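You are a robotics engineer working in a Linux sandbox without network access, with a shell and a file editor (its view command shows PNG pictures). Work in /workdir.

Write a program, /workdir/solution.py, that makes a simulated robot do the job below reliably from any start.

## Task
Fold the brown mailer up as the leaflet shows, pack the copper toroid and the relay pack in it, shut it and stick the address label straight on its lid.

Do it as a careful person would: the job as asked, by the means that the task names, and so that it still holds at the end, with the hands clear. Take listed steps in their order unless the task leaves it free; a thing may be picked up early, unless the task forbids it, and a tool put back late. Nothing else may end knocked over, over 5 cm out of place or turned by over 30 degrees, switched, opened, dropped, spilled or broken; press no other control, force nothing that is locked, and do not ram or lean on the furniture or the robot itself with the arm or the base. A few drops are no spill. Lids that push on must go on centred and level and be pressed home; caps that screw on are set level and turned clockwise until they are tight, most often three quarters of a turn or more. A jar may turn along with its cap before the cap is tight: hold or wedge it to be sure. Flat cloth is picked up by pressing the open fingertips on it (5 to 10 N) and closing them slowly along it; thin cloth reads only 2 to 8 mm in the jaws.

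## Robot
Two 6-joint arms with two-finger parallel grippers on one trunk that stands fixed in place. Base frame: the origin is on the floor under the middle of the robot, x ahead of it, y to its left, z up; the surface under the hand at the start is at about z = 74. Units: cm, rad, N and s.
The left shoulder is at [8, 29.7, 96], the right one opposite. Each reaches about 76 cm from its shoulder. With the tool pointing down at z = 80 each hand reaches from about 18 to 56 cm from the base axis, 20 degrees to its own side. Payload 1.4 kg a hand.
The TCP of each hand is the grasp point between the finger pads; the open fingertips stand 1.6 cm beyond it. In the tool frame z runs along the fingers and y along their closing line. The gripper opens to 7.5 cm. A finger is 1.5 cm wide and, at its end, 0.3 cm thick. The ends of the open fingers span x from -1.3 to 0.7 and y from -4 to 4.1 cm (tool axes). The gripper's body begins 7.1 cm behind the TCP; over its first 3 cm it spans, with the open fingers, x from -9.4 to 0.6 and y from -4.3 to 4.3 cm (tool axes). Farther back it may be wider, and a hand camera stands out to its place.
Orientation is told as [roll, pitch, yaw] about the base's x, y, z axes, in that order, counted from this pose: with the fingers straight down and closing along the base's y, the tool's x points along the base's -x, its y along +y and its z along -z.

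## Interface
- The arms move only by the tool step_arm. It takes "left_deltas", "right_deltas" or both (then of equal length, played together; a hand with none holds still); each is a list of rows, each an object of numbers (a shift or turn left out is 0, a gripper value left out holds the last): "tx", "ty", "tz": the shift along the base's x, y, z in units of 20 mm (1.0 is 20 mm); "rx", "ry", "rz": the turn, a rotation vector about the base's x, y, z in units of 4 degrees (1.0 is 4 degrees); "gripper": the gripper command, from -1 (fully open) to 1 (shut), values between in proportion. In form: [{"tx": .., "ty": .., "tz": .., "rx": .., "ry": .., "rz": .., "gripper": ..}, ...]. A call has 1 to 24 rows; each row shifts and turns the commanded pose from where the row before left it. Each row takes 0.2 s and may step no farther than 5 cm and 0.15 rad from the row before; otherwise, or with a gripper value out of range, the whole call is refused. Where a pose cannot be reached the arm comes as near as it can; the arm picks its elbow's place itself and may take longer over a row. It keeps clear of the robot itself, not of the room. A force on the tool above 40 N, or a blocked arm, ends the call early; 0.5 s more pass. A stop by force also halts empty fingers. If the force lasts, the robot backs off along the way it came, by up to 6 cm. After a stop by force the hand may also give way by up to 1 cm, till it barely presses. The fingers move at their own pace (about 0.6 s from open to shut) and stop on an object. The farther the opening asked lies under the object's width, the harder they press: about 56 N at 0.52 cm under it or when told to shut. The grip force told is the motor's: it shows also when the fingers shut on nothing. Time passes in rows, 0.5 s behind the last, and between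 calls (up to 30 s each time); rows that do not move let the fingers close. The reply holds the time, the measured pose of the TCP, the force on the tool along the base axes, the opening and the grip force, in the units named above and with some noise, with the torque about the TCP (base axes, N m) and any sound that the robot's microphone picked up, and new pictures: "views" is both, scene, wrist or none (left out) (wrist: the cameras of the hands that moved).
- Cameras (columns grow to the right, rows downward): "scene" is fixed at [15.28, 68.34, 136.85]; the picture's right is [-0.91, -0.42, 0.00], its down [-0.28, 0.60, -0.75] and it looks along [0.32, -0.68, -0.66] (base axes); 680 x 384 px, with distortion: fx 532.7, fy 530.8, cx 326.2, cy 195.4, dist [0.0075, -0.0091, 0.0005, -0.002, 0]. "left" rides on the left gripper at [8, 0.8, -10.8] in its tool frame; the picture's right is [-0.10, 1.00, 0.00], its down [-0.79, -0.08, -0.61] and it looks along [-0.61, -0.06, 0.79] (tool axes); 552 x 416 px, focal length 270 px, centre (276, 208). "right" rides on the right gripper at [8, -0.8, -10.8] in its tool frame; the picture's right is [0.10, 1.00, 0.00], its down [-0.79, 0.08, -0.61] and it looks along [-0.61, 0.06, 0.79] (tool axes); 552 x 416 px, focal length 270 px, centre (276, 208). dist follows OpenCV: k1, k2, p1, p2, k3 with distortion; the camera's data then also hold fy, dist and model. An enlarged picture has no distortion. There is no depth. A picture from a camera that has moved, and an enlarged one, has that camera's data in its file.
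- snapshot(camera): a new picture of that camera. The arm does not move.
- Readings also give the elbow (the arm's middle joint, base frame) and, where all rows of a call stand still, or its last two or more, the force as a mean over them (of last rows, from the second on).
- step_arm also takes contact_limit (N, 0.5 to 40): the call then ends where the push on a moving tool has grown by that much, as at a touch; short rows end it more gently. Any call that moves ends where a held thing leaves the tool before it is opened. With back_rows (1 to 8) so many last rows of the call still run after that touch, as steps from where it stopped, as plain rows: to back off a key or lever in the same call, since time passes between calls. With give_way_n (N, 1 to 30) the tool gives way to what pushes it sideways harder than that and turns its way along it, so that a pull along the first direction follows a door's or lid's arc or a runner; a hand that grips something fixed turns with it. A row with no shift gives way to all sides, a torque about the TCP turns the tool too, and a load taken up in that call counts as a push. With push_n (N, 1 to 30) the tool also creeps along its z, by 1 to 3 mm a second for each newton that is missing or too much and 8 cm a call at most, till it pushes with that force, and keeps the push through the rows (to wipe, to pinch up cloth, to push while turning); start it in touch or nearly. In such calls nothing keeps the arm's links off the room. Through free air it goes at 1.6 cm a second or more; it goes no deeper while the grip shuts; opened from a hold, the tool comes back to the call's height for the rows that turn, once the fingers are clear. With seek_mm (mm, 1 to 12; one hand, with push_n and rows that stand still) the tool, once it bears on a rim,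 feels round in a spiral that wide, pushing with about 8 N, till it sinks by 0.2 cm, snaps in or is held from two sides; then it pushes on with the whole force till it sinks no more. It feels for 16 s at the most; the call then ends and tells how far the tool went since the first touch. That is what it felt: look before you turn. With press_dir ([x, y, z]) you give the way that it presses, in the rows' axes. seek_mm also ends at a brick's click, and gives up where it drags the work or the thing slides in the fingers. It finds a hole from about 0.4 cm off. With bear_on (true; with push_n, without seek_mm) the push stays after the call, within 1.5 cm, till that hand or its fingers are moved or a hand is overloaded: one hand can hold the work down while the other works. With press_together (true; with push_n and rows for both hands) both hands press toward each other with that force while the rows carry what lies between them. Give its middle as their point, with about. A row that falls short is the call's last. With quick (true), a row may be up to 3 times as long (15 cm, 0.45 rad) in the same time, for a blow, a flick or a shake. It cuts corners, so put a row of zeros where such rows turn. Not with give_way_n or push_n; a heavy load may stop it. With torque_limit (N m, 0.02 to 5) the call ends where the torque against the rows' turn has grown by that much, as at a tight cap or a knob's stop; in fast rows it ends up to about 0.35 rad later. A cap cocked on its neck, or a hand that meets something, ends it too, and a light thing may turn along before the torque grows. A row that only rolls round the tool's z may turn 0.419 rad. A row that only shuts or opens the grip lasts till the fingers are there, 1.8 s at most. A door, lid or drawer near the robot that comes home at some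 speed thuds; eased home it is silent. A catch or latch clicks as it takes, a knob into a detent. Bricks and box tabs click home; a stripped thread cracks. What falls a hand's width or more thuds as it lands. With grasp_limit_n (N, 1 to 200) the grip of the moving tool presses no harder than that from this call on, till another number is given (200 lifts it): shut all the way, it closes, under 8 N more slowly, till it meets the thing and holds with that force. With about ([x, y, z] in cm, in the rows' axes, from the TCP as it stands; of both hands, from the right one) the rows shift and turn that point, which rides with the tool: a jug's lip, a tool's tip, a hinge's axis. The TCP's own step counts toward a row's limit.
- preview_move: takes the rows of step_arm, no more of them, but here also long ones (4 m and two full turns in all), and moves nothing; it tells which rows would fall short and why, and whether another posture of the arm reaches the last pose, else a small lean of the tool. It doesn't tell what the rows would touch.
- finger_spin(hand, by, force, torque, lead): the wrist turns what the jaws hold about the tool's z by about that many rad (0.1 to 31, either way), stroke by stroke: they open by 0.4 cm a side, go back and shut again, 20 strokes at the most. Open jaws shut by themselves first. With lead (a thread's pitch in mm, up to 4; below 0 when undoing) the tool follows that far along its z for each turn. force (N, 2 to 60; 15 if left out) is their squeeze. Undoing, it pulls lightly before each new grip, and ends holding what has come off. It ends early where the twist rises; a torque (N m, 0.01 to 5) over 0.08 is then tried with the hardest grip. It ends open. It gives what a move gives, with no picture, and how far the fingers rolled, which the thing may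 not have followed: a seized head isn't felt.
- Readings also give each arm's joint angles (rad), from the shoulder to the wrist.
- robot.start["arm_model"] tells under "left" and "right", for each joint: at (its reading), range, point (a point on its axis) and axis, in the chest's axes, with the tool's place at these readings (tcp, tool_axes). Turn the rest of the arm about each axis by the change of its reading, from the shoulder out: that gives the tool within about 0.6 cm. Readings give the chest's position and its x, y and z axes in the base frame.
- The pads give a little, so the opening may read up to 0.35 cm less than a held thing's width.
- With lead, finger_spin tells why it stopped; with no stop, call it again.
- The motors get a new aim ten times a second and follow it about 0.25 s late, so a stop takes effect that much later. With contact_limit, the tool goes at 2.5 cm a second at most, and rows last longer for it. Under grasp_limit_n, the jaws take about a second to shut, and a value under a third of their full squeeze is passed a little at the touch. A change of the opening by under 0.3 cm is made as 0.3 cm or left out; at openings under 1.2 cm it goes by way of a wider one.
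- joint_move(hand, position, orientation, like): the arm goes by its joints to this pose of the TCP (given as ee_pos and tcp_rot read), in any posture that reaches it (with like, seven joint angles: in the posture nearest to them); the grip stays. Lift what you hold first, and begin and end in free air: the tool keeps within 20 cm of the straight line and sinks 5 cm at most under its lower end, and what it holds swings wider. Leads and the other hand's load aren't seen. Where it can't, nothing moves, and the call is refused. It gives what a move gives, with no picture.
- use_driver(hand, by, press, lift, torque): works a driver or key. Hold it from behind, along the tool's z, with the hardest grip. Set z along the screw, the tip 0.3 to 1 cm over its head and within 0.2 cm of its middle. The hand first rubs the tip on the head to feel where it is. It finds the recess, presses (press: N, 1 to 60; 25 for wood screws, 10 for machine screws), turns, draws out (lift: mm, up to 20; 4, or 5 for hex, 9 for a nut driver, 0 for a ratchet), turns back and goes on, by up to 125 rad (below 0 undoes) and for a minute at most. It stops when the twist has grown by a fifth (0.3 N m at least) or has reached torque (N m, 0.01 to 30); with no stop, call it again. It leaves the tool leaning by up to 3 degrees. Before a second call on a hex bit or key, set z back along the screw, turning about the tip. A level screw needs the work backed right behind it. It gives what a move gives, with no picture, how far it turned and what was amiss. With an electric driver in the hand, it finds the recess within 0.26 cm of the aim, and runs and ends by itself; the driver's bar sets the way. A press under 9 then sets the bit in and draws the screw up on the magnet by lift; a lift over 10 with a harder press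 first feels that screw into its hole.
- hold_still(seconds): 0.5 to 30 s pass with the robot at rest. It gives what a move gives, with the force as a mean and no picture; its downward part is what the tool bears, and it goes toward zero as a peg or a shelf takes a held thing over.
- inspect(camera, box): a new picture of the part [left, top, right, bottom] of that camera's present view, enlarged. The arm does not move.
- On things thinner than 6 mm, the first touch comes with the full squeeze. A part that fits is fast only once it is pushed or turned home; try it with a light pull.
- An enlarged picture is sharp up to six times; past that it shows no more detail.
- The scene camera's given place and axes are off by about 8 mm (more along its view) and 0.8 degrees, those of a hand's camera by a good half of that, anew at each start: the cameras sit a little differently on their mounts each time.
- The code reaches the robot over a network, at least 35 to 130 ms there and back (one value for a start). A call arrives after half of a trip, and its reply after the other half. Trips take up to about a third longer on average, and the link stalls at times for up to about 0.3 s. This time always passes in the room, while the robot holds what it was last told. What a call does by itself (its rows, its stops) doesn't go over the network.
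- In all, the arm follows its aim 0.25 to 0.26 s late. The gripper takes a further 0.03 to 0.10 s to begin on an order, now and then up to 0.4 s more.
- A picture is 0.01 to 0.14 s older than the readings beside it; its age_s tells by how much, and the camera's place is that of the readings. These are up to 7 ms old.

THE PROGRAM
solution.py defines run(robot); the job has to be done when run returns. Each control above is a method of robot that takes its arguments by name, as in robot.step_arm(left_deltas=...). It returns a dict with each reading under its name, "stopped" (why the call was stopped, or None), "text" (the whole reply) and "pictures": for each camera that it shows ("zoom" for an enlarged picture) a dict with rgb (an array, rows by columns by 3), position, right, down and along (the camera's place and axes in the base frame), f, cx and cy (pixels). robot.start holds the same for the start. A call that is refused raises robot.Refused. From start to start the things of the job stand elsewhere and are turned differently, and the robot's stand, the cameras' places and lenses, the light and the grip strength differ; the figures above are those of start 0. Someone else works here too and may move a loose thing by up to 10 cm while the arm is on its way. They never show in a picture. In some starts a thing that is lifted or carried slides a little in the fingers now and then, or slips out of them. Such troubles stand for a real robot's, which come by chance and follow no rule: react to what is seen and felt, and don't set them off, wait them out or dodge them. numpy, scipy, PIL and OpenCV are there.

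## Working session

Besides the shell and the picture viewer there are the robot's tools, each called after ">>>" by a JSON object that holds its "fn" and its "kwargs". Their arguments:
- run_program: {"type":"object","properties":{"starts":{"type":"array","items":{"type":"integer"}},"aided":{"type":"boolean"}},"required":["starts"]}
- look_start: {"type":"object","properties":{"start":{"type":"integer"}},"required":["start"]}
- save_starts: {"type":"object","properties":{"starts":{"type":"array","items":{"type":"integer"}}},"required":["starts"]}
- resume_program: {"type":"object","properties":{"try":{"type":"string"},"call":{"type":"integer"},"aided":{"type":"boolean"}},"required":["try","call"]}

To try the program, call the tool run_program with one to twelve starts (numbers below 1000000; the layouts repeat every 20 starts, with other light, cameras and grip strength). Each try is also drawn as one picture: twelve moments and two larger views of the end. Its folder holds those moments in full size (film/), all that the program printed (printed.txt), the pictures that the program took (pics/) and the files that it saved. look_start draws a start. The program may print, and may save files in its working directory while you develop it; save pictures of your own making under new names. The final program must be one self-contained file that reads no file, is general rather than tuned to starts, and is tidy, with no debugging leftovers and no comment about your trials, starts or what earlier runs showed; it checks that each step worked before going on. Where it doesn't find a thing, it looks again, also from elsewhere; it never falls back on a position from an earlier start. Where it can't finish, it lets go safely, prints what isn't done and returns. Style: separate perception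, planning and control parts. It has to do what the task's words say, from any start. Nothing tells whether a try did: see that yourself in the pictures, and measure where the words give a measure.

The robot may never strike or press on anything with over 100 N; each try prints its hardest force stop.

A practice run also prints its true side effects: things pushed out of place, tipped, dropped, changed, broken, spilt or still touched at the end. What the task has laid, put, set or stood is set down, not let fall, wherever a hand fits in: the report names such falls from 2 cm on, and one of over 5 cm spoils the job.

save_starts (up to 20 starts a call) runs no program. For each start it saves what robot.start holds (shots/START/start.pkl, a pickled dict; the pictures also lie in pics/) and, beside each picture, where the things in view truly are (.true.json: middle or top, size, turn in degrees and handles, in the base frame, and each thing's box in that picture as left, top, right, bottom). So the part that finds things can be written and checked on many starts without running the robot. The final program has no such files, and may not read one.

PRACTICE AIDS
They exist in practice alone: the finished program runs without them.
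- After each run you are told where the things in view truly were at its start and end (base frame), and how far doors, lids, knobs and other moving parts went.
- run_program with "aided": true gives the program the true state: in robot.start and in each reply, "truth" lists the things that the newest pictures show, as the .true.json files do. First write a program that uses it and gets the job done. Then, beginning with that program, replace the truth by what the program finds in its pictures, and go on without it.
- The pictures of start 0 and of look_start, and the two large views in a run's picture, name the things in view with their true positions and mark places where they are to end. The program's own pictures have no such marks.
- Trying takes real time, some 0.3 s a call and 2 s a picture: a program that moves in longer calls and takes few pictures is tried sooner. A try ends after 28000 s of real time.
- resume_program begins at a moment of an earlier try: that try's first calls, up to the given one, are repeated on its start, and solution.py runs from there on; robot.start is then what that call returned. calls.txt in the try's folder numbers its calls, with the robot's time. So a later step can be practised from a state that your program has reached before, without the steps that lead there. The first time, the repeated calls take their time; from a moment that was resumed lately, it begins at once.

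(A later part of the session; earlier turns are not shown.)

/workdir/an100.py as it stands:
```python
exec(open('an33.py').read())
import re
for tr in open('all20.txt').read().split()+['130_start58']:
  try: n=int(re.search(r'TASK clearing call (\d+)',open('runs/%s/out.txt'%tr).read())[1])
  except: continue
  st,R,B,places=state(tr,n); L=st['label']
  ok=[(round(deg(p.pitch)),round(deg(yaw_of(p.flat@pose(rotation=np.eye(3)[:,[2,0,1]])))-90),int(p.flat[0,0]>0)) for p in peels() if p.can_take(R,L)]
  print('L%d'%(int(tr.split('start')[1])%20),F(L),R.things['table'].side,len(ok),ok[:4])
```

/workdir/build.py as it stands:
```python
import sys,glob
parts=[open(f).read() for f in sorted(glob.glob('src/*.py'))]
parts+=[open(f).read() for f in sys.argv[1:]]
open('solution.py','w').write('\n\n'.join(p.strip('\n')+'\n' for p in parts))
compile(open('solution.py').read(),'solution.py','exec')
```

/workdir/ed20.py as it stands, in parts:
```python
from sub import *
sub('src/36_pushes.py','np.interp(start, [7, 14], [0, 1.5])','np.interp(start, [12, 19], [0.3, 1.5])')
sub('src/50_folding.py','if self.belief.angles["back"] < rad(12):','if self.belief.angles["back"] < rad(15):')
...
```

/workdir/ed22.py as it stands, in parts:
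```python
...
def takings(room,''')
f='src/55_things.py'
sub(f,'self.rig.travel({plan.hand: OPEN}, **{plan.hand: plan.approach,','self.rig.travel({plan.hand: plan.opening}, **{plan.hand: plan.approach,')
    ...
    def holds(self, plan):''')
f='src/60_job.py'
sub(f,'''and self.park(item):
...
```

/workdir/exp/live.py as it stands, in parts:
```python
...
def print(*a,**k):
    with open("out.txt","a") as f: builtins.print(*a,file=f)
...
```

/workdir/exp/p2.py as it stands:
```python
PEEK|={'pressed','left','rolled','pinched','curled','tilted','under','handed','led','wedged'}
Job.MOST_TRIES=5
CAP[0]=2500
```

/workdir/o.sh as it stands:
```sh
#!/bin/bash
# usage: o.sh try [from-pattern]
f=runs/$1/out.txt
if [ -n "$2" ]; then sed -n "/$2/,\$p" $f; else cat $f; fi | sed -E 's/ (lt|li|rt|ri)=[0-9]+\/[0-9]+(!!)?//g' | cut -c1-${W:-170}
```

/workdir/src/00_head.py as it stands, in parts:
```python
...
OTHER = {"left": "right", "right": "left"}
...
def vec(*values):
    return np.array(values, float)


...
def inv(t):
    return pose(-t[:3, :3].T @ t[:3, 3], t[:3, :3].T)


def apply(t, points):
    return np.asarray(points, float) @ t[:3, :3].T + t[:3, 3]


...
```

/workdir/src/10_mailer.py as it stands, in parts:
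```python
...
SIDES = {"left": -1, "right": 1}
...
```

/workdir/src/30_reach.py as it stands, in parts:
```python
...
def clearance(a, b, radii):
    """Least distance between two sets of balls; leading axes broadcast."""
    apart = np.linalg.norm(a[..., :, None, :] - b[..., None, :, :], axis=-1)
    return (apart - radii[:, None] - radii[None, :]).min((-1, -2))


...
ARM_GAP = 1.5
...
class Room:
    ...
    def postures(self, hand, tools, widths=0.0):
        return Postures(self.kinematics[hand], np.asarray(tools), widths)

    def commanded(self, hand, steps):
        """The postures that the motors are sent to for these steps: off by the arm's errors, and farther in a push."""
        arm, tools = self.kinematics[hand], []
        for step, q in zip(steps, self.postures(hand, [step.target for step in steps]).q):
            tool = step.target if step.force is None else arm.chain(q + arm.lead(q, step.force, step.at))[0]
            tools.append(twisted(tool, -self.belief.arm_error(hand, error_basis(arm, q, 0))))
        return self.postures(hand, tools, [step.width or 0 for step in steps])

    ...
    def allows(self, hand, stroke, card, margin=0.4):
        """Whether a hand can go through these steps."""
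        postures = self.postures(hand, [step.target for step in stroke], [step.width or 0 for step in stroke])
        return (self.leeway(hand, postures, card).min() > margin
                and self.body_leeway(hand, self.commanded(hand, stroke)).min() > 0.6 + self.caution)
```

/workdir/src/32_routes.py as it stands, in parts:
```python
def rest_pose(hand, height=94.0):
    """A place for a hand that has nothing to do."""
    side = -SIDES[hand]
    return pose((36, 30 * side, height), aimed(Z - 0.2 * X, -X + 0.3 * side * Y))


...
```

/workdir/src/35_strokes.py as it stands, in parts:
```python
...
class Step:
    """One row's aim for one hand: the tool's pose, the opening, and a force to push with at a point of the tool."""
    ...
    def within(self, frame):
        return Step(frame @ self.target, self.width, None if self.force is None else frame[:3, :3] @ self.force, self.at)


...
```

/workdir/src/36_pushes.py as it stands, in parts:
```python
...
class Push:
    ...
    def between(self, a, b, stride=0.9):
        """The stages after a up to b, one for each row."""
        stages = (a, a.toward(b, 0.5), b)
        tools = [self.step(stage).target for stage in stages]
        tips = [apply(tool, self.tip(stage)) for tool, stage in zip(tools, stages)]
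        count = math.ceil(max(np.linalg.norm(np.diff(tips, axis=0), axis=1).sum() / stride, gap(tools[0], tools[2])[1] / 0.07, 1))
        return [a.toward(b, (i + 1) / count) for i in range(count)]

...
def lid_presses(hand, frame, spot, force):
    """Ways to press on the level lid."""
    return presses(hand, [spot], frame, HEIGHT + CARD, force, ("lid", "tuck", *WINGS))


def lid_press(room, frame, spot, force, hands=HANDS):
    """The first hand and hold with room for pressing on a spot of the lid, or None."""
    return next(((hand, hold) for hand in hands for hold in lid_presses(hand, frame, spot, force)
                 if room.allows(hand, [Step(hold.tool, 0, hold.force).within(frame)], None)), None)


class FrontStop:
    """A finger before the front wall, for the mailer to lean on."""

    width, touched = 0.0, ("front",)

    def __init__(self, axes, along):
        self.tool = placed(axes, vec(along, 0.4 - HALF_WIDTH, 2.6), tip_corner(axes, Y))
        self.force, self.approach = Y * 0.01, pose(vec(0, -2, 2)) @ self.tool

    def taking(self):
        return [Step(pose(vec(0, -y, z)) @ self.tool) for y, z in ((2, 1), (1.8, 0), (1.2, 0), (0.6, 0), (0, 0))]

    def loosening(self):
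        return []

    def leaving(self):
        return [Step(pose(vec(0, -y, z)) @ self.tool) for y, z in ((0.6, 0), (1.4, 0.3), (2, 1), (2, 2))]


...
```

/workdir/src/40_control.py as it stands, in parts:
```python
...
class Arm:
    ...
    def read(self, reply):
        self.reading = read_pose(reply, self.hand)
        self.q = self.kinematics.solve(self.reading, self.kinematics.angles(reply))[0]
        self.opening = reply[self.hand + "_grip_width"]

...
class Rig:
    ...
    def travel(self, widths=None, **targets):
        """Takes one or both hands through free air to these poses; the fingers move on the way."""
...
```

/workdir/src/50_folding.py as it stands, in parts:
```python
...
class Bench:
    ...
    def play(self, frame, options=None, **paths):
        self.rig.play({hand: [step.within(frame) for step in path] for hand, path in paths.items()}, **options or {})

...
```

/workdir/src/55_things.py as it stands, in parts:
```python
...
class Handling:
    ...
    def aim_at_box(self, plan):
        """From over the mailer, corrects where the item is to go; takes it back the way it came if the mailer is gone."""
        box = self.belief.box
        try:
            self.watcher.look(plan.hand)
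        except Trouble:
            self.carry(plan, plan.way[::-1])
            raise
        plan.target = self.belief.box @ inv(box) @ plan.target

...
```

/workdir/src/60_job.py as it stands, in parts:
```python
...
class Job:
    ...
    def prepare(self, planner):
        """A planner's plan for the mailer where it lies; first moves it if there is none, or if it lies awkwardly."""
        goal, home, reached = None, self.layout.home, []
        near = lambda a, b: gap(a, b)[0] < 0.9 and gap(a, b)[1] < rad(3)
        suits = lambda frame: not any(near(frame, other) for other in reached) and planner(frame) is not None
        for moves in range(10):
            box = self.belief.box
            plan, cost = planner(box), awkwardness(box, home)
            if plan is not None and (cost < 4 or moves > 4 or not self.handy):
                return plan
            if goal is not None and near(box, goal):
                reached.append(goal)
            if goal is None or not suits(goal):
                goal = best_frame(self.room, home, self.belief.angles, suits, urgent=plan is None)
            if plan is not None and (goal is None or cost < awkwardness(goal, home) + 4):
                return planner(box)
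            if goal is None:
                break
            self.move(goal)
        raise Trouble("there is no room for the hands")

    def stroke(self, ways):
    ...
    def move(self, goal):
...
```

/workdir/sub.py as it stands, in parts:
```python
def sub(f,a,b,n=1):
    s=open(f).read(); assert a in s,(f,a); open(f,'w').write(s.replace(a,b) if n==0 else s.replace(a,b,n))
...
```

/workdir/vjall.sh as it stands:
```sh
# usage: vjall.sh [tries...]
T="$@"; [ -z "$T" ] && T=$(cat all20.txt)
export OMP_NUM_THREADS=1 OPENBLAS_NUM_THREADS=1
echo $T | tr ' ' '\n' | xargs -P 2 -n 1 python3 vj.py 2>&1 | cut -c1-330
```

```bash
cd /workdir && ./o.sh 140_start191 "TASK lid" | grep -v "kept\|stopped in row\|slid\[\|look\[" | cut -c1-170 | head -60; cat src/37_places.py | sed -n '/^def awkwardness/,$p'
```

```text
TASK lid call 661 t 1334 real 1795 cpu 113
     held[666] r tip [ 3.3 -5.2  2.9] w 0.00 f [-5.5, -2.5, 4.5]  
     wedged[670] l tip [-0.4  1.4 11.7] w 4.53 f [9.3, -1.9, 3.0]  tuck=111 lid=10 front=89 lg=89 rg=88
     led[687] l tip [-0.4 -1.9  7.8] w 3.46 f [1.5, 1.6, 7.7]  tuck=133 lid=57 front=90 rg=88 lg=89 back=91
     pressed[689] l tip [-0.6 -3.5  5.9] w 6.38 f [3.8, -0.7, 13.2]  lid=84 front=89 tuck=96 rg=88 lg=89 back=91
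  obs[698] box [ 37.3   6.1 -87.1] err [-1.4 -0.4 -1.1] lid=90/93 lg=89/89 rg=88/90
TASK label call 698 t 1425 real 1909 cpu 117
  label right [ 42.1  -40.51  81.6  -58.39] [43.9, -39.9, 81.6] -58.0 0
  move [ 37.3   6.1 -87.1] -> [ 37.5  -9.  -76. ]
  obs[713] box [ 37.5  -8.6 -79.1] err [-1.5 -0.3 -1.1] lid=91/93 lg=89/89 rg=88/89
  move [ 37.5  -8.6 -79.1] -> [ 37.5  -9.  -76. ]
  obs[725] box [ 37.5  -8.7 -79. ] err [-1.5 -0.4 -1. ] lid=91/92 lg=89/89 rg=88/89
  move [ 37.5  -8.7 -79. ] -> [ 37.5  -9.  -76. ]
  obs[737] box [ 37.5  -8.7 -79.1] err [-1.5 -0.4 -1.1] lid=91/92 lg=89/90 rg=88/89
  move [ 37.5  -8.7 -79.1] -> [ 37.5  -9.  -76. ]
  obs[749] box [ 37.5  -8.7 -79.1] err [-1.5 -0.4 -1.1] lid=91/93 lg=89/90 rg=88/90
  move [ 37.5  -8.7 -79.1] -> [ 37.5  -9.  -76. ]
  obs[761] box [ 37.5  -8.7 -79. ] err [-1.5 -0.4 -1. ] lid=91/92 lg=89/90 rg=88/90
  move [ 37.5  -8.7 -79. ] -> [ 37.5  -9.  -76. ]
  obs[773] box [ 37.5  -8.7 -79.1] err [-1.5 -0.4 -1.1] lid=91/92 lg=89/90 rg=88/90
  move [ 37.5  -8.7 -79.1] -> [ 37.5  -9.  -76. ]
  obs[785] box [ 37.5  -8.7 -79. ] err [-1.5 -0.4 -1. ] lid=91/92 lg=89/90 rg=88/90
  move [ 37.5  -8.7 -79. ] -> [ 37.5  -9.  -76. ]
  obs[797] box [ 37.5  -8.7 -79. ] err [-1.5 -0.3 -1. ] lid=91/92 lg=89/90 rg=88/90
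  move [ 37.5  -8.7 -79. ] -> [ 37.5  -9.  -76. ]
  obs[809] box [ 37.4  -8.7 -79. ] err [-1.6 -0.3 -1. ] lid=91/92 lg=89/90 rg=88/90
  move [ 37.4  -8.7 -79. ] -> [ 37.5  -9.  -76. ]
  obs[821] box [ 37.4  -8.7 -79. ] err [-1.6 -0.3 -1. ] lid=91/92 lg=89/90 rg=88/90
label: there is no room for the hands
     trouble: lg=89 rg=88 lid=91 ['stick_label', 'prepare']
  obs[828] box [ 37.4  -8.7 -79. ] err [-1.6 -0.3 -1. ] lid=91/92 lg=89/90 rg=88/90
TASK label call 828 t 1607 real 2096 cpu 151
  label right [ 42.15 -40.47  81.6  -58.39] [43.9, -39.9, 81.6] -58.0 0
  move [ 37.4  -8.7 -79. ] -> [ 37.5  -9.  -76. ]
  obs[842] box [ 37.4  -8.7 -79. ] err [-1.6 -0.3 -1. ] lid=91/92 lg=89/90 rg=88/90
  move [ 37.4  -8.7 -79. ] -> [ 42. -18. -92.]
  obs[855] box [ 41.9 -17.7 -90.7] err [-1.6 -0.4 -0.7] lid=91/93 lg=89/90 rg=88/90
  label right [ 42.02 -40.47  81.92 -58.39] [43.9, -39.9, 81.6] -58.0 0
     pinched[865] r tip [23.3 -0.5  8.2] w 0.02 f [-1.1, 2.8, -2.3]  rg=88 lg=89
     twisted[867] r tip [23.4 -0.8  8.2] w 0.05 f [-8.7, 8.1, 2.9]  
     tested[868] r tip [23.5 -0.6  8.3] w 0.02 f [9.5, -7.5, -2.4]  
     twisted[869] r tip [23.5 -0.4  8.5] w 0.02 f [5.2, -5.7, -2.1]  
     tested[870] r tip [23.1 -0.3 10. ] w 0.02 f [-3.4, 6.0, 1.1]  
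  label left [ 43.88 -20.4   82.24 -97.57] [44.7, -18.4, 83.9] -90.0 3
     hovering[877] r tip [ 1.2 -0.1 10. ] w 0.02 f [1.2, 0.1, 3.7] turn -8.4 
  label left [ 43.13 -19.33  82.46 -78.44] [44.5, -18.0, 83.7] -83.0 6
     hovering[880] r tip [ 0.9 -0.3  9.8] w 0.02 f [0.7, 2.2, 5.1] turn 15.0 
  label left [  43.69  -20.72   81.97 -102.33] [44.8, -18.9, 83.5] -96.0 6
     hovering[883] r tip [ 1.4 -0.2  9.7] w 0.02 f [3.2, -0.3, -2.2] turn -14.3 
     laid[888] r tip [ 1.3 -0.8  6.3] w 0.02 f [2.3, -1.5, 4.0]  
     held[893] l tip [-0.9  1.3  5.6] w 0.00 f [5.2, -5.4, 13.3]  
     left[894] r tip [ 1.1 -4.6  9.7] w 1.01 f [-0.5, -0.8, -5.0]  lid=91 back=91 lg=89 tuck=88 front=89 rg=88
  obs[901] box [ 41.7 -17.7 -90.6] err [-1.7 -0.4 -0.6] lid=91/94 lg=89/90 rg=88/90
TASK smoothing call 901 t 1753 real 2257 cpu 178
  label left [ 42.33 -18.64  79.78 -85.77] [43.9, -18.5, 79.8] -85.0 3
   [912] left hand out of reach, approached as far as the arm can: row 1 (row 1: the arm would meet the other arm; shor
smoothing: a move fell short
     trouble: lid=91 back=91 tuck=88 front=89 lg=89 rg=88 ['smooth_label', 'smooth', 'play', 'play', 'play_rows', '<lambda>', '_', 'send']
   [914] left hand out of reach, approached as far as the arm can: row 1 (row 1: the arm would meet the other arm; shor
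  obs[920] box [ 41.7 -17.6 -90.6] err [-1.7 -0.4 -0.6] lid=91/94 lg=89/90 rg=88/90
def awkwardness(frame, wanted):
    shift = np.abs(frame[:2, 3] - wanted[:2, 3])
    return shift @ [1, 0.12] + 0.3 * deg(abs(wrap(yaw_of(frame) - yaw_of(wanted))))


def best_frame(room, wanted, angles, suits, urgent=False):
    """The frame nearest to the wanted one in which the mailer has room and which suits the next job, also if it is
    missed a little; or None. An urgent search goes on to awkward frames."""
    frames = sorted((level(wanted[0, 3] + x, y, yaw_of(wanted) + rad(turn)) for x in np.arange(-9, 7.6, 1.5)
                     for y in wanted[1, 3] + np.arange(-21, 22, 3) for turn in (0, -4, 4, -9, 9, -16, 16, -25, 25, -35, 35)),
                    key=lambda frame: awkwardness(frame, wanted))
    front = 11.5 if angles["front"] < rad(55) else 6
    frames = [frame for frame, spare in zip(frames, mailer_room(room, frames, angles))
              if spare > 0.7 and min(apply(frame, vec(u, -front, 0))[0] for u in (-4, 4)) > room.things["table"].edge]
    fallback = None
    for frame in filter(suits, frames[:200]):
        if all(suits(frame @ level(0, 0.6 * way, rad(2 * way), 0)) for way in (-1, 1)):
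            return frame
        fallback = frame if fallback is None else fallback
    return next(filter(suits, frames[200:1200]), None) if urgent and fallback is None else fallback


def frames_between(start, goal):
    count = max(1, math.ceil(max(np.array(gap(start, goal)) / [1.2, rad(4)])))
    return [blend(start, goal, share) for share in np.linspace(0, 1, count + 1)]


def plan_slide(room, start, goal, angles):
    """Frames, closely spaced, through which the mailer can slide from one to another."""
    direct = frames_between(start, goal)
    spare = mailer_room(room, direct, angles)
    if spare.min() > min(spare[0], spare[-1], 1.5) - 0.25:
        return direct
    axes = np.arange(16, 54, 1.5), np.arange(-26, 27, 2.0), rad(np.arange(0, 360, 10))
    states = np.stack(np.meshgrid(*axes, indexing="ij"), -1)
    index = np.arange(states.size // 3).reshape(states.shape[:3])
    frames = np.array([level(*state) for state in states.reshape(-1, 3)])
    toll = 1 + 12 * np.maximum(0, 2 - mailer_room(room, frames, angles)) ** 2
    toll[np.r_[index[[0, -1]].ravel(), index[:, [0, -1]].ravel()]] = 1e6
    links = [(index.ravel(), np.roll(index, step, (0, 1, 2)).ravel(), np.linalg.norm(np.multiply(step, [1.5, 2, 2.6])))
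             for step in itertools.product((-1, 0, 1), repeat=3) if any(step)]
    first, second, costs = (np.concatenate(parts) for parts in zip(*[(a, b, length * (toll[a] + toll[b])) for a, b, length in links]))
    nearest = lambda frame: np.argmin(np.linalg.norm(frames[:, :2] - frame[:2], axis=(1, 2)) + 1e-5 * toll
                                      + 20 * np.linalg.norm(frames[:, :2, 0] - frame[:2, 0], axis=1))
    before = dijkstra(csr_matrix((costs, (first, second))), indices=nearest(goal), return_predecessors=True)[1]
    nodes = [nearest(start)]
    while before[nodes[-1]] >= 0:
        nodes.append(before[nodes[-1]])
    corners = [start] + list(frames[nodes[1:-1]]) + [goal]
    spare, path, here = mailer_room(room, corners, angles), [start], 0
    while here < len(corners) - 1:
        there = next((k for k in range(len(corners) - 1, here + 1, -1)
                      if mailer_room(room, frames_between(corners[here], corners[k]), angles).min()
                      > min(spare[here:k + 1].min(), 1.5) - 0.25), here + 1)
        path, here = path + frames_between(corners[here], corners[there])[1:], there
    return path


class Slide:
    """Slides the mailer along as much of a path as both hands can, with their shut fingertips pressed on the card:
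    on flat panels, on the shut lid, or else against the two side walls."""

    PRESS, DRAG = 7.0, 0.27  # N; and the share of that which it takes to move the card
    SPOTS = [(side * u, v) for side in (-1, 1) for u, v in
             ((17.8, 0), (11.6, 0), (6.5, -2.5), (6.5, 2.5), (6, -7.4), (6, 7.4), (5.5, 12.4), (5.5, 16.6), (3.5, 21.3))]
    # Degrees by which a wrist leans toward its own side and toward the robot, and by which its camera is turned to that side.
    LEANS = [(*lean, turn) for lean in ((6, 0), (14, 6), (10, -12), (24, 8), (10, 20), (22, 22), (34, 12)) for turn in (45, 0, 90)]
    WALL_LEANS = [(side, back, turn) for side, turn in ((36, 0), (44, 0), (53, 90)) for back in (6, -12, 24, 38)]

    def __init__(self, room, path, angles):
        path, card, self.leans = path[:20], standing_card(path[0], [angles]), self.LEANS
        if angles["lid"] > rad(80):
            spots, normals, card = [(u, 0, HEIGHT + CARD) for u in (-6.3, 6.3)], [Z, Z], None
        elif min(angles[side + " inner"] for side in SIDES) > rad(60):
            spots, normals, self.leans = [(s * HALF_LENGTH, -1.2, 3) for s in (-1, 1)], [-X, X], self.WALL_LEANS
        else:
            spots = [(*spot, CARD) for spot in self.SPOTS if lies_flat(spot, angles)]
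            normals = [Z] * len(spots)
        spots, normals = np.array(spots), np.stack([np.array(normals) @ frame[:3, :3].T for frame in path], 1)
        tracks = np.stack([apply(frame, spots) for frame in path], 1)
        merit = lambda a, b, count: count + 0.08 * min(np.linalg.norm(spots[a.spot] - spots[b.spot]), 24) - 0.06 * (a.lean + b.lean)
        pairs = [(a, b) for a, b in itertools.product(*[self.ways(room, hand, tracks, normals[:, 0], card) for hand in HANDS])
                 if np.linalg.norm(spots[a.spot] - spots[b.spot]) > 10]
        best, bound = (-np.inf, None, 0), lambda pair: merit(*pair, min(way.count for way in pair))
        for a, b in sorted(pairs, key=bound, reverse=True)[:150]:
            if bound((a, b)) <= best[0]:
                break
            count = min(a.count, b.count)
            count = np.sum(np.minimum.accumulate(clearance(a.centres[:count], b.centres[:count], a.radii)) > ARM_GAP + 1.5)
            if count > 1 and merit(a, b, count) > best[0]:
                best = (merit(a, b, count), (a, b), count)
        if best[1] is None:
            raise Trouble("no room to slide the mailer")
        self.path = path[:best[2]]
        self.tools = {hand: way.tools[:best[2]] for hand, way in zip(HANDS, best[1])}
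        self.normals = {hand: normals[way.spot, :best[2]] for hand, way in zip(HANDS, best[1])}

    def force(self, hand, index, way):
        """A hand's force at a moment of the path, when it is to go a way."""
        normal = self.normals[hand][index]
        return self.PRESS * (self.DRAG * normal[2] * way / max(np.linalg.norm(way), 0.5) - normal)

    def ways(self, room, hand, tracks, normals, card):
        """For each spot's track, the poses of a hand that follow it farthest."""
        shifts = lambda points: np.pad(points[..., None], [(0, 0)] * (points.ndim - 1) + [(0, 1), (3, 0)])
        tools = np.array([Press(leaning_axes(-SIDES[hand] * Y, -X, *lean), np.zeros(3)).tool for lean in self.leans])
        tools = tools[None, :, None] + shifts(tracks[:, None])
        postures = room.postures(hand, tools)
        spare = np.minimum(room.leeway(hand, postures), room.body_leeway(hand, postures) - 1.5 - room.caution)
        spare = np.minimum(spare, tracks[:, None, :, 0] - room.things["table"].edge - 1)
        spare[..., 0] = np.minimum(spare[..., 0], room.leeway(hand, room.postures(hand, tools[:, :, 0] + shifts(3 * normals[:, None])), card))
        if self.leans is self.WALL_LEANS:
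            spare[..., 0] = np.minimum(spare[..., 0], room.leeway(hand, room.postures(hand, tools[:, :, 0]), card[card[:, 2] > TABLE_Z + HEIGHT]) + 0.6)
        spare[..., 1:][np.abs(np.diff(postures.q, axis=2)).max(-1) > 1] = 0
        counts = np.sum(np.minimum.accumulate(spare, 2) > 1.2, 2)
        slants = np.array([math.hypot(*lean[:2]) for lean in self.leans])
        return [types.SimpleNamespace(spot=spot, count=counts[spot, k], lean=slants[k], tools=tools[spot, k],
                                      centres=postures.centres[spot, k], radii=postures.radii)
                for spot in range(len(tracks)) for k in np.argsort(0.06 * slants - counts[spot], kind="stable")[:8] if counts[spot, k] > 1]


class Carry:
    """Slides the mailer along as much of a path as a hand can that grips its front wall."""

    def __init__(self, room, path, angles):
        card, self.path = standing_card(path[0], [angles], ("front",)), []
        for grip, hand in [(grip, hand) for hand in HANDS for grip in front_grips(hand, angles) + [FrontGrip(hand, angles, 2.4, 17), FrontGrip(hand, angles, 3.4, 3, 3.2, 3.6)]]:
            taking = [Step(grip.approach, grip.width), Step(grip.first, grip.width), Step(grip.first, 0, grip.force)]
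            if not room.allows(hand, [step.within(path[0]) for step in taking], card):
                continue
            postures = room.postures(hand, np.array(path)[:, None] @ np.array([grip.approach, grip.tool]), grip.width)
            count = np.sum(np.minimum.accumulate(room.leeway(hand, postures).min(1)) > 0.8 + room.caution)
            if count > len(self.path):
                self.hand, self.grip, self.path = hand, grip, path[:count]


def vantage(room, hand, target, bearings, elevations, distances, card):
    """The first pose with room for the hand from which its camera sees a point clear of the fingers; failing that, the roomiest."""
    lens = vec(8, 0, -10.8)
    tools = [placed(aimed(side * math.cos(rad(up + 16)) + Z * math.sin(rad(up + 16)), side),
                    target + distance * (side * math.cos(rad(up)) + Z * math.sin(rad(up))), lens)
             for side in map(heading, bearings) for distance in distances for up in elevations]
    spare = room.leeway(hand, room.postures(hand, tools, OPEN), card)
    return tools[np.argmax(np.minimum(spare, 1.5))]


def vantages(room, box, angles):
    """Poses from which both hands see the whole mailer."""
    points = apply(box, mailer_points(angles))
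    middle = (points.min(0) + points.max(0)) / 2 * [1, 1, 0] + Z * (TABLE_Z + 4)
    for turn in (0, 15, 30):
        tools = {hand: vantage(room, hand, middle, -side * rad(np.array([125, 110, 140, 95, 75]) - turn), (42, 36, 48), (38, 34), points)
                 for hand, side in SIDES.items()}
        left, right = (room.postures(hand, tools[hand]) for hand in HANDS)
        if clearance(left.centres, right.centres, left.radii) > ARM_GAP + 2:
            return tools
    return {hand: rest_pose(hand, 100) for hand in HANDS}


def survey_poses(shift):
    """Poses of both hands that between them show the whole table."""
    for x, y, z, turn, lean in ((25, 27, 101, -20, 0), (25, 27, 101, 22, 0), (38, 24, 99, -5, 28)):
        yield {hand: pose((x + shift, -side * (y - shift), z - shift / 2), rot(Z * rad(-side * turn)) @ rot(-Y * rad(lean)) @ TOOL_DOWN) for hand, side in SIDES.items()}


def calibration_poses(room, hand, middle):
    """Varied poses from which a hand sees the flat blank."""
    side = SIDES[hand]
    tools = [pose(middle + [x, side * y, z], rot(Z * rad(side * turn)) @ rot(Y * rad(pitch)) @ rot(X * rad(side * roll)) @ TOOL_DOWN)
             for x, y, z, turn, pitch, roll in ((5, -10, 14, 0, 0, 0), (3, -4, 10, 50, -25, 0), (0, 0, 10, -20, -25, 20),
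                                                (0, -4, 9, 30, 0, -25), (3, -9, 8, 80, -10, 0), (3, 0, 8, 0, -20, 0))]
    return [tool for tool, spare in zip(tools, room.leeway(hand, room.postures(hand, tools, OPEN))) if spare > 1]
```

```bash
cd /workdir && sed -n '/^class Room/,$p' src/30_reach.py; sed -n 1,102p src/32_routes.py; grep -n "\[91[0-9]\]\|\[92[0-9]\]" runs/140_start191/out.txt | cut -c1-200; grep -h "out of reach" runs/140_*/out.txt | cut -c1-140
```

```text
class Room:
    """What the arms have to keep clear of."""

    BEAM = Block(pose((0, 0, 81)), (16.6, 43, 5.3))

    def __init__(self, kinematics, belief):
        self.kinematics, self.belief, self.things = kinematics, belief, {}
        self.caution = 0.0  # more distance to keep from the robot itself, after it has refused a move

    def without(self, *names):
        room = copy.copy(self)
        room.things = {name: thing for name, thing in self.things.items() if name not in names}
        return room

    def postures(self, hand, tools, widths=0.0):
        return Postures(self.kinematics[hand], np.asarray(tools), widths)

    def commanded(self, hand, steps):
        """The postures that the motors are sent to for these steps: off by the arm's errors, and farther in a push."""
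        arm, tools = self.kinematics[hand], []
        for step, q in zip(steps, self.postures(hand, [step.target for step in steps]).q):
            tool = step.target if step.force is None else arm.chain(q + arm.lead(q, step.force, step.at))[0]
            tools.append(twisted(tool, -self.belief.arm_error(hand, error_basis(arm, q, 0))))
        return self.postures(hand, tools, [step.width or 0 for step in steps])

    def body_leeway(self, hand, postures):
        """For each posture, how far (cm) it stays from the robot's body and from the joints' limits."""
        centres, radii, own = postures.centres, postures.radii, slice(len(HAND_BALLS))
        column = np.linalg.norm((centres[..., own, :] - self.kinematics[hand].points[0])[..., :2], axis=-1)
        return np.minimum.reduce([(self.BEAM.distance(centres) - radii).min(-1), (column - radii[own] - 8).min(-1),
                                  deg(postures.margin) / 5])

    def leeway(self, hand, postures, card=None):
        """The same, with the table, the things on it and these points of card counted in."""
        centres, radii, body = postures.centres, postures.radii, slice(FINGER_BALLS, None)
        gaps = [self.body_leeway(hand, postures), (centres[..., body, 2] - radii[body] - TABLE_Z).min(-1)]
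        gaps += [(block.distance(centres) - radii).min(-1) for block in self.things.values()]
        if card is not None and len(card):
            gaps.append((cKDTree(card).query(centres, distance_upper_bound=9)[0] - radii).min(-1))
        return np.minimum.reduce(gaps)

    def allows(self, hand, stroke, card, margin=0.4):
        """Whether a hand can go through these steps."""
        postures = self.postures(hand, [step.target for step in stroke], [step.width or 0 for step in stroke])
        return (self.leeway(hand, postures, card).min() > margin
                and self.body_leeway(hand, self.commanded(hand, stroke)).min() > 0.6 + self.caution)
def rest_pose(hand, height=94.0):
    """A place for a hand that has nothing to do."""
    side = -SIDES[hand]
    return pose((36, 30 * side, height), aimed(Z - 0.2 * X, -X + 0.3 * side * Y))


def sweep(room, route, stride, turn):
    """Tool poses of both hands on the way through a list of joint angles, in steps of a given size."""
    stages = []
    for start, end in zip(route, route[1:]):
        poses = lambda share: {hand: room.kinematics[hand].chain(start[hand] + share * (end[hand] - start[hand]))[0] for hand in HANDS}
        coarse = [poses(share) for share in np.linspace(0, 1, 5)]
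        steps = np.array([gap(a[hand], b[hand]) for a, b in zip(coarse, coarse[1:]) for hand in HANDS]) / [stride, turn]
        count = max(1, math.ceil(4 * steps.max()))
        stages += [poses((i + 1) / count) for i in range(count)]
    return stages


def lifted(room, hand, tool, height):
    """Joint angles with the fingertips at least so high, as nearly over the given pose as the arm can."""
    rise = max(0.0, height - apply(tool, [0, 0, TIP])[2])
    inward = unit((room.kinematics[hand].points[0] - tool[:3, 3]) * [1, 1, 0])
    tilts = [turn_about(tool[:3, 3], np.cross(Z, inward) * rad(tilt)) @ tool for tilt in (0, 10, 20, 30, 40)]
    postures = room.postures(hand, [raised(option, rise) for option in tilts])
    return postures.q[np.argmax(postures.margin > rad(4))]


def plan_route(room, now, targets, widths, card):
    """Poses for both hands, row by row, from the present ones to the targets, clear of everything and slower where
    room is scant, and the row from which on the fingers may move; `widths` are their openings at the start and at the end."""
    goals = {**now, **targets}
    joints = lambda tools: {hand: room.postures(hand, tools[hand]).q for hand in HANDS}
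    rests = joints({hand: rest_pose(hand) for hand in HANDS})
    top = max([card[:, 2].max()] + [TABLE_Z + 2]) + 2.5

    def candidates(now, goals):
        start, end = joints(now), joints(goals)
        yield [start, end]
        for height in (top, top + 4, top + 9):
            up, over = ({hand: lifted(room, hand, tools[hand], height) if hand in targets else start[hand]
                         for hand in HANDS} for tools in (now, goals))
            yield [start, up, end]
            yield [start, over, end]
            yield [start, up, over, end]
            for hand in targets if len(targets) == 2 else ():
                yield [start, up, {**up, hand: over[hand]}, over, end]
            yield [start, up, {**up, **{hand: rests[hand] for hand in targets}}, over, end]

    def routes():
        """The plain ways first, then those on which a hand leaves or arrives along its fingers."""
        yield from candidates(now, goals)
        for back in (7, 13):
            for hand in targets:
                away, before = ({**tools, hand: tools[hand] @ pose(-back * Z)} for tools in (now, goals))
                yield from (route + [joints(goals)] for route in candidates(now, before))
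                yield from ([joints(now)] + route for route in candidates(away, goals))

    def leeways(tools):
        shares = np.linspace(0, 1, len(tools))
        postures = {hand: room.postures(hand, [stage[hand] for stage in tools], np.interp(shares, [0.3, 0.6], widths[hand])) for hand in HANDS}
        apart = clearance(postures["left"].centres, postures["right"].centres, postures["left"].radii)
        return np.array([room.leeway(hand, postures[hand], card) for hand in targets] + [apart - 0.5])

    def shortfall(route):
        lacks = np.maximum(needed[:, None] - leeways(sweep(room, route, 2.0, 0.15)), 0)
        return lacks.max() + 0.03 * lacks.sum()

    def bent(route, lack):
        """The route with its corners shifted at random, for as long as that gives more room."""
        random = np.random.default_rng(0)
        route = route[:1] + [{hand: a[hand] + (b[hand] - a[hand]) * share for hand in HANDS} for a, b in zip(route, route[1:]) for share in (0.5, 1)]
        for _ in range(500):
            trial, hand, first = list(route), random.choice(list(targets)), random.integers(1, len(route) - 1)
            shift = random.normal(0, rad(random.choice([3, 8])), 6)
            for i in range(first, min(first + random.integers(1, 4), len(route) - 1)):
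                trial[i] = {**route[i], hand: route[i][hand] + shift}
            lack, route = min((lack, route), (shortfall(trial), trial), key=lambda pair: pair[0])
            if lack < 0.05:
                break
        return lack, route

    needed, best = np.minimum(leeways([now, goals]).min(1) - 0.15, 1.5), (np.inf, None)
    for route in routes():
        best = min(best, (shortfall(route), route), key=lambda pair: pair[0])
        if best[0] == 0:
            break
    lack, route = best if best[0] < 0.15 else bent(best[1], best[0])
    if lack > 0.8:
        raise Trouble("no clear way for the hands")
    stages = sweep(room, route, 1.2, 0.037)
    paces, rows = 1 + np.digitize(minimum_filter1d(leeways(stages).min(0), 5), [2, 3.5]), [-1]
    while rows[-1] < len(stages) - 1:
        rows.append(min(rows[-1] + paces[rows[-1] + 1], len(stages) - 1))
    return [stages[row] for row in rows[1:]], np.searchsorted(rows[1:], len(stages) // 3)


def standing_card(frame, states, without=()):
    """Points of the panels that stand clear of the table, for each of these sets of hinge angles."""
    points = np.vstack([mailer_points(angles, [name for name in PANEL_NAMES if name not in without]) for angles in states])
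    return apply(frame, points[points[:, 2] > 0.6])


341:   [912] left hand out of reach, approached as far as the arm can: row 1 (row 1: the arm would meet the other arm; shor
344:   [914] left hand out of reach, approached as far as the arm can: row 1 (row 1: the arm would meet the other arm; shor
345:  obs[920] box [ 41.7 -17.6 -90.6] err [-1.7 -0.4 -0.6] lid=91/94 lt=85/88 li=93/90 lg=89/90 rt=79/89!! ri=99/88!! rg=88/90
347:  look[922] box [ 41.7 -17.6 -90.6] err [-1.7 -0.4 -0.6] lid=91/93 tuck=88/81!! lt=85/88 li=93/90 rt=79/89!!
   [149] left hand out of reach, approached as far as the arm can: row 16 (row 16: the arm would meet the robot's body;
   [175] right hand out of reach, approached as far as the arm can: row 20 (row 20: the arm would meet the robot's body
   [133] right hand out of reach, approached as far as the arm can: row 5 (row 5: the arm would meet the robot's body; 
   [148] left hand out of reach, approached as far as the arm can: row 1 (row 1: the arm would meet the robot's body; s
   [200] right hand out of reach, approached as far as the arm can: row 1 (row 1: the arm would meet the robot's body; 
   [912] left hand out of reach, approached as far as the arm can: row 1 (row 1: the arm would meet the other arm; shor
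   [914] left hand out of reach, approached as far as the arm can: row 1 (row 1: the arm would meet the other arm; shor
```

```bash
cd /workdir && cat > ed.py <<'EOF'
from sub import sub, between
between('src/36_pushes.py','''    """The first hand and hold with room for pressing''','''class FrontStop''','''    """The first hand and hold with room for pressing on a spot of the lid while the other hand rests, or None."""
    for hand in hands:
        resting = room.postures(OTHER[hand], rest_pose(OTHER[hand]))
        for hold in lid_presses(hand, frame, spot, force):
            stroke = [Step(hold.tool, 0, hold.force).within(frame)]
            if room.allows(hand, stroke, None) and clearance(room.commanded(hand, stroke).centres, resting.centres, resting.radii).min() > ARM_GAP + 1:
                return hand, hold
    return None


''')
between('src/55_things.py','''        box = self.belief.box
        for hand, side in SIDES.items():
            spots = [apply(inv(box) @ label''',None,'''        box = self.belief.box
        for hand, side in SIDES.items():
            spots = [apply(inv(box) @ label, vec(side * u, v, 0))[:2] for u, v in ((0.9, -1.9), (3.2, -1.9), (3.2, 1.8), (0.9, 0.6))]
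            for presser, hold in filter(None, [lid_press(self.room, box, spot, 9, (hand, OTHER[hand])) for spot in spots]):
                self.rig.travel({presser: 0}, **{presser: box @ hold.approach, OTHER[presser]: rest_pose(OTHER[presser])})
                self.bench.play(box, **{presser: hold.taking() + hold.leaving()})
''')
f='src/60_job.py'
sub(f,'''            if goal is not None and near(box, goal):
                reached.append(goal)
''','''            if goal is not None and (near(box, goal) or near(box, before)):
                reached.append(goal)
''')
sub(f,'''                break
            self.move(goal)
''','''                break
            before = box
            self.move(goal)
''')
sub(f,'goal, home, reached = None, self.layout.home, []','goal, before, home, reached = None, None, self.layout.home, []')
EOF
python3 ed.py; python3 build.py exp/live.py exp/p2.py; sed -i 's/peels()/peels(False)/; s/int(p.flat\[0,0\]>0))/p.camera,len(p.twists))/' an100.py; python3 an100.py; grep -h "  contents" runs/140_*/out.txt | grep relay.*copper\\\|copper.*relay | sed 's/array//g' | cut -c1-150; grep -B12 -A3 "a hand was stopped" runs/140_start191/out.txt | cut -c1-200 | head -30; grep -n "def box" -A6 src/20_belief.py
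```

```text
L0 [ 40. -22. -56.] -58.5 19 [(25, 0, -1, 5), (35, 0, -1, 6), (25, 22, -1, 5), (45, 0, 1, 6)]
L1 [ 36.5 -48.5 -88. ] -60.5 7 [(35, -22, -1, 3), (45, -22, 1, 3), (45, -22, -1, 3), (55, -22, 1, 4)]
L2 [ 28. -37. -92.] -63.0 2 [(65, 0, -1, 6), (65, -22, 1, 6)]
L3 [  44.5  -42.  -124. ] -68.0 23 [(25, 0, 1, 6), (35, 0, 1, 6), (35, 0, -1, 4), (25, 22, -1, 3)]
L4 [ 46.5 -28.  -68. ] -58.0 22 [(25, 0, -1, 6), (35, 0, 1, 4), (35, 0, -1, 6), (25, 22, -1, 5)]
L5 [ 48. -33. -96.] -63.0 29 [(25, 0, 1, 6), (35, 0, 1, 6), (35, 0, -1, 6), (25, 22, 1, 3)]
L6 [ 59.  -41.5 -84. ] -71.5 24 [(25, 0, 1, 4), (25, 0, -1, 6), (35, 0, 1, 4), (35, 0, -1, 6)]
L7 [  41.5  -36.  -112. ] -60.0 20 [(35, 0, 1, 6), (25, -22, 1, 6), (45, 0, 1, 6), (45, 0, -1, 6)]
L8 [ 46. -32. -76.] -59.0 20 [(25, 0, -1, 6), (35, 0, 1, 5), (35, 0, -1, 6), (25, 22, -1, 5)]
L9 [ 42. -36. -92.] -63.5 22 [(35, 0, -1, 6), (25, 22, -1, 5), (45, 0, 1, 6), (45, 0, -1, 6)]
L10 [ 42.5 -47.5 -84. ] -78.0 19 [(25, 0, -1, 6), (35, 0, -1, 6), (25, 22, -1, 5), (25, -22, -1, 3)]
L11 [ 43.  -40.5 -52. ] -64.5 7 [(25, -22, -1, 4), (35, -22, -1, 6), (55, 0, -1, 3), (45, -22, -1, 6)]
L12 [  33.   -43.5 -108. ] -78.0 16 [(45, 0, -1, 5), (35, 22, -1, 6), (55, 0, 1, 6), (55, 0, -1, 6)]
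L13 [ 44.  -32.5 -72. ] -58 16 [(25, 0, -1, 6), (35, 0, 1, 4), (35, 0, -1, 6), (45, 0, 1, 6)]
L14 [  58.5  -29.5 -108. ] -58 24 [(25, 0, 1, 6), (25, 0, -1, 3), (35, 0, 1, 6), (35, 0, -1, 3)]
L15 [ 55.5 -35.5 -56. ] -59.5 10 [(35, 0, -1, 5), (25, -22, 1, 3), (25, -22, -1, 6), (45, 0, -1, 3)]
L16 [ 27.5 -45.5 -68. ] -69.5 2 [(55, 0, -1, 1), (65, 0, -1, 2)]
L17 [  38.  -37. -108.] -61.0 21 [(25, -22, 1, 5), (45, 0, 1, 6), (45, 0, -1, 6), (35, 22, -1, 4)]
L18 [ 71.5 -24.  112. ] -58 0 []
L19 [ 34. -40. -48.] -63.0 4 [(45, -22, -1, 4), (65, 0, -1, 3), (55, -22, -1, 6), (65, -22, -1, 6)]
  contents ['relay pack', 'copper toroid'] [(([-2.93,  2.3 ,  1.09]), 0), (([3.84, 2.11, 1.09]), 0)]
  contents ['relay pack', 'copper toroid'] [(([-2.58,  1.1 ,  1.11]), 0), (([4.02, 1.19, 1.12]), 0)]
  contents ['relay pack', 'copper toroid'] [(([-2.14,  1.07,  1.1 ]), 0), (([4.36, 1.29, 1.1 ]), 0)]
  contents ['relay pack', 'copper toroid'] [(([-3.76,  0.56,  1.11]), 0), (([3.12, 1.16, 1.11]), 0)]
  contents ['relay pack', 'copper toroid'] [(([-3.33,  1.7 ,  1.11]), 0), (([3.36, 2.03, 1.12]), 0)]
  contents ['relay pack', 'copper toroid'] [(([-3.16, -0.  ,  1.12]), 0), (([ 3.58, -0.08,  1.12]), 0)]
  contents ['relay pack', 'copper toroid'] [(([-3.1 ,  1.58,  1.11]), 0), (([3.31, 1.73, 1.11]), 0)]
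  contents ['relay pack', 'copper toroid'] [(([-2.31,  2.22,  1.15]), 0), (([4.99, 2.53, 1.16]), 0)]
  contents ['relay pack', 'copper toroid'] [(([-3.63,  2.46,  1.11]), 0), (([3.38, 2.67, 1.11]), 0)]
  contents ['relay pack', 'copper toroid'] [(([-2.1 ,  0.85,  1.12]), 0), (([4.21, 1.  , 1.12]), 0)]
  contents ['relay pack', 'copper toroid'] [(([-3.14,  1.73,  1.13]), 0), (([3.68, 2.01, 1.14]), 0)]
  contents ['relay pack', 'copper toroid'] [(([-3.11,  2.86,  1.09]), 0), (([4.  , 2.83, 1.09]), 0)]
     catch[181] l tip [-3.2 -7.4  0.6] w 5.39 f [-2.1, 1.4, 18.1] attempt 3 press 13.7 squeeze 9.1 
     rolled[183] l tip [-3.2 -6.7  1.5] w 5.22 f [-6.4, 2.5, 16.5]  front=33
  obs[190] box [ 33.    3.1 -90.4] err [-1.3 -0.4 -1.4] front=13/13 li=0/2 rt=0/2 ri=0/-3
TASK front call 190 t 295 real 340 cpu 31
  look[192] box [ 32.9   3.1 -90.4] err [-1.4 -0.4 -1.4] rt=0/2 ri=0/-3
   [200] right hand out of reach, approached as far as the arm can: row 1 (row 1: the arm would meet the robot's body; 
front: a move fell short
     trouble: front=14 ['fold_front', 'pinch', 'play', 'play', 'play_rows', '<lambda>', '_', 'send']
  obs[209] box [ 32.8   3.  -90.5] err [-1.4 -0.4 -0.5] front=14/13 li=0/2 rt=0/3 ri=0/-3
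TASK front call 209 t 318 real 359 cpu 33
  look[211] box [ 32.8   3.  -90.5] err [-1.4 -0.4 -0.5] li=0/2 rt=0/2
   [220] stopped in row 3 (left hand): the force on the tool passed its limit at 40 N (the readings are from after the 
front: a hand was stopped
     trouble: front=15 ['fold_front', 'pinch', 'play', 'play', 'play_rows', '<lambda>', '_', 'send']
  obs[228] box [ 33.1   3.  -90.7] err [-1.3 -0.4 -0.7] front=15/15 li=0/3 rt=0/3 ri=0/-3
TASK front call 228 t 341 real 379 cpu 35
157:    def box(self):
158-        state = self.mean[self.part["box"]]
159-        return pose(state[:3], rot(np.r_[state[3:5], 0]) @ rot(Z * state[5]))
160-
161-    @property
162-    def angles(self):
163-        return dict(zip(HINGES, self.mean[self.part["hinges"]]), **{"tilt": 0.0} if self.holding else {})
```

```bash
cd /workdir && cat all20.txt | tr '\n' ' '; time bash vjall.sh $(python3 -c "
print(' '.join(t for t in open('all20.txt').read().split() if int(t.split('start')[1])%20 in (1,2,11,12,16,19)))")
```

```text
139_start160 139_start161 139_start162 139_start163 139_start164 139_start165 139_start166 135_start127 139_start168 139_start169 139_start170 135_start131 139_start172 135_start133 135_start154 135_start135 130_start76 135_start137 130_start78 139_start179139_start162 L2 [46. 7. 89.] park cl S[39  4 163] S[35  3 -122] pinch fold C[36  3 -92] tiltr132/56/57 l rbe lbe lfe rfe roll C[38  6 -92] roll pack rl pack cl C[38  3 -92] rw lw t shut S[38 -15 -83] peelr (23s) DONE 51s
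135_start131 L11 [20. -0. -96.] park rl park cl S[33  3 -92] pinch fold tiltr132/56/48 l C[38  3 -92] rbe lbe lfe rfe roll roll pack rl pack cl rw lw t shut S[38  6 -57] peelr (32s) DONE 41s
139_start161 L1 [36. -10. 124.] park cl S[37  -5 -160] S[38  0 -92] pinch fold tiltr132/56/57 l rbe lbe lfe rfe roll roll pack rl pack cl rw lw t shut S[38 -9 -67] peelr (141s) DONE 148s
139_start172 L12 [23. -9. -88.] park rl park cl S[31 12 -90] S[38 15 -92] pinch fold C[36 12 -83] tiltl132/50/57 (28s) C[38  0 -88] l rbe lbe lfe rfe roll roll pack rl pack cl rw lw t shut S[38 -18 -88] peelr (26s) DONE 69s
130_start76 L16 [24. -4. -98.] park rl park cl S[36 15 -93] pinch fold C[33  3 -92] tiltr132/56/48 (20s) l C[38  0 -92] rbe lbe lfe rfe roll roll pack rl pack cl rw lw t shut S[38 -21 -92] peelr DONE 28s
139_start179 L19 [29. -1. -69.] park rl park cl S[34 21 -80] pinch fold C[32  9 -92] tiltl132/50/48 C[38  6 -88] l rbe lbe lfe rfe roll C[38  9 -92] roll pack rl pack cl C[38  3 -92] rw lw t shut S[38 -12 -76] peelr DONE 38s
real	3m21.390s
user	6m12.787s
sys	0m2.740s
```

```bash
cd /workdir && cp -r src old/src_0705; python3 build.py exp/live.py exp/p2.py
```

```text
(no output)
```

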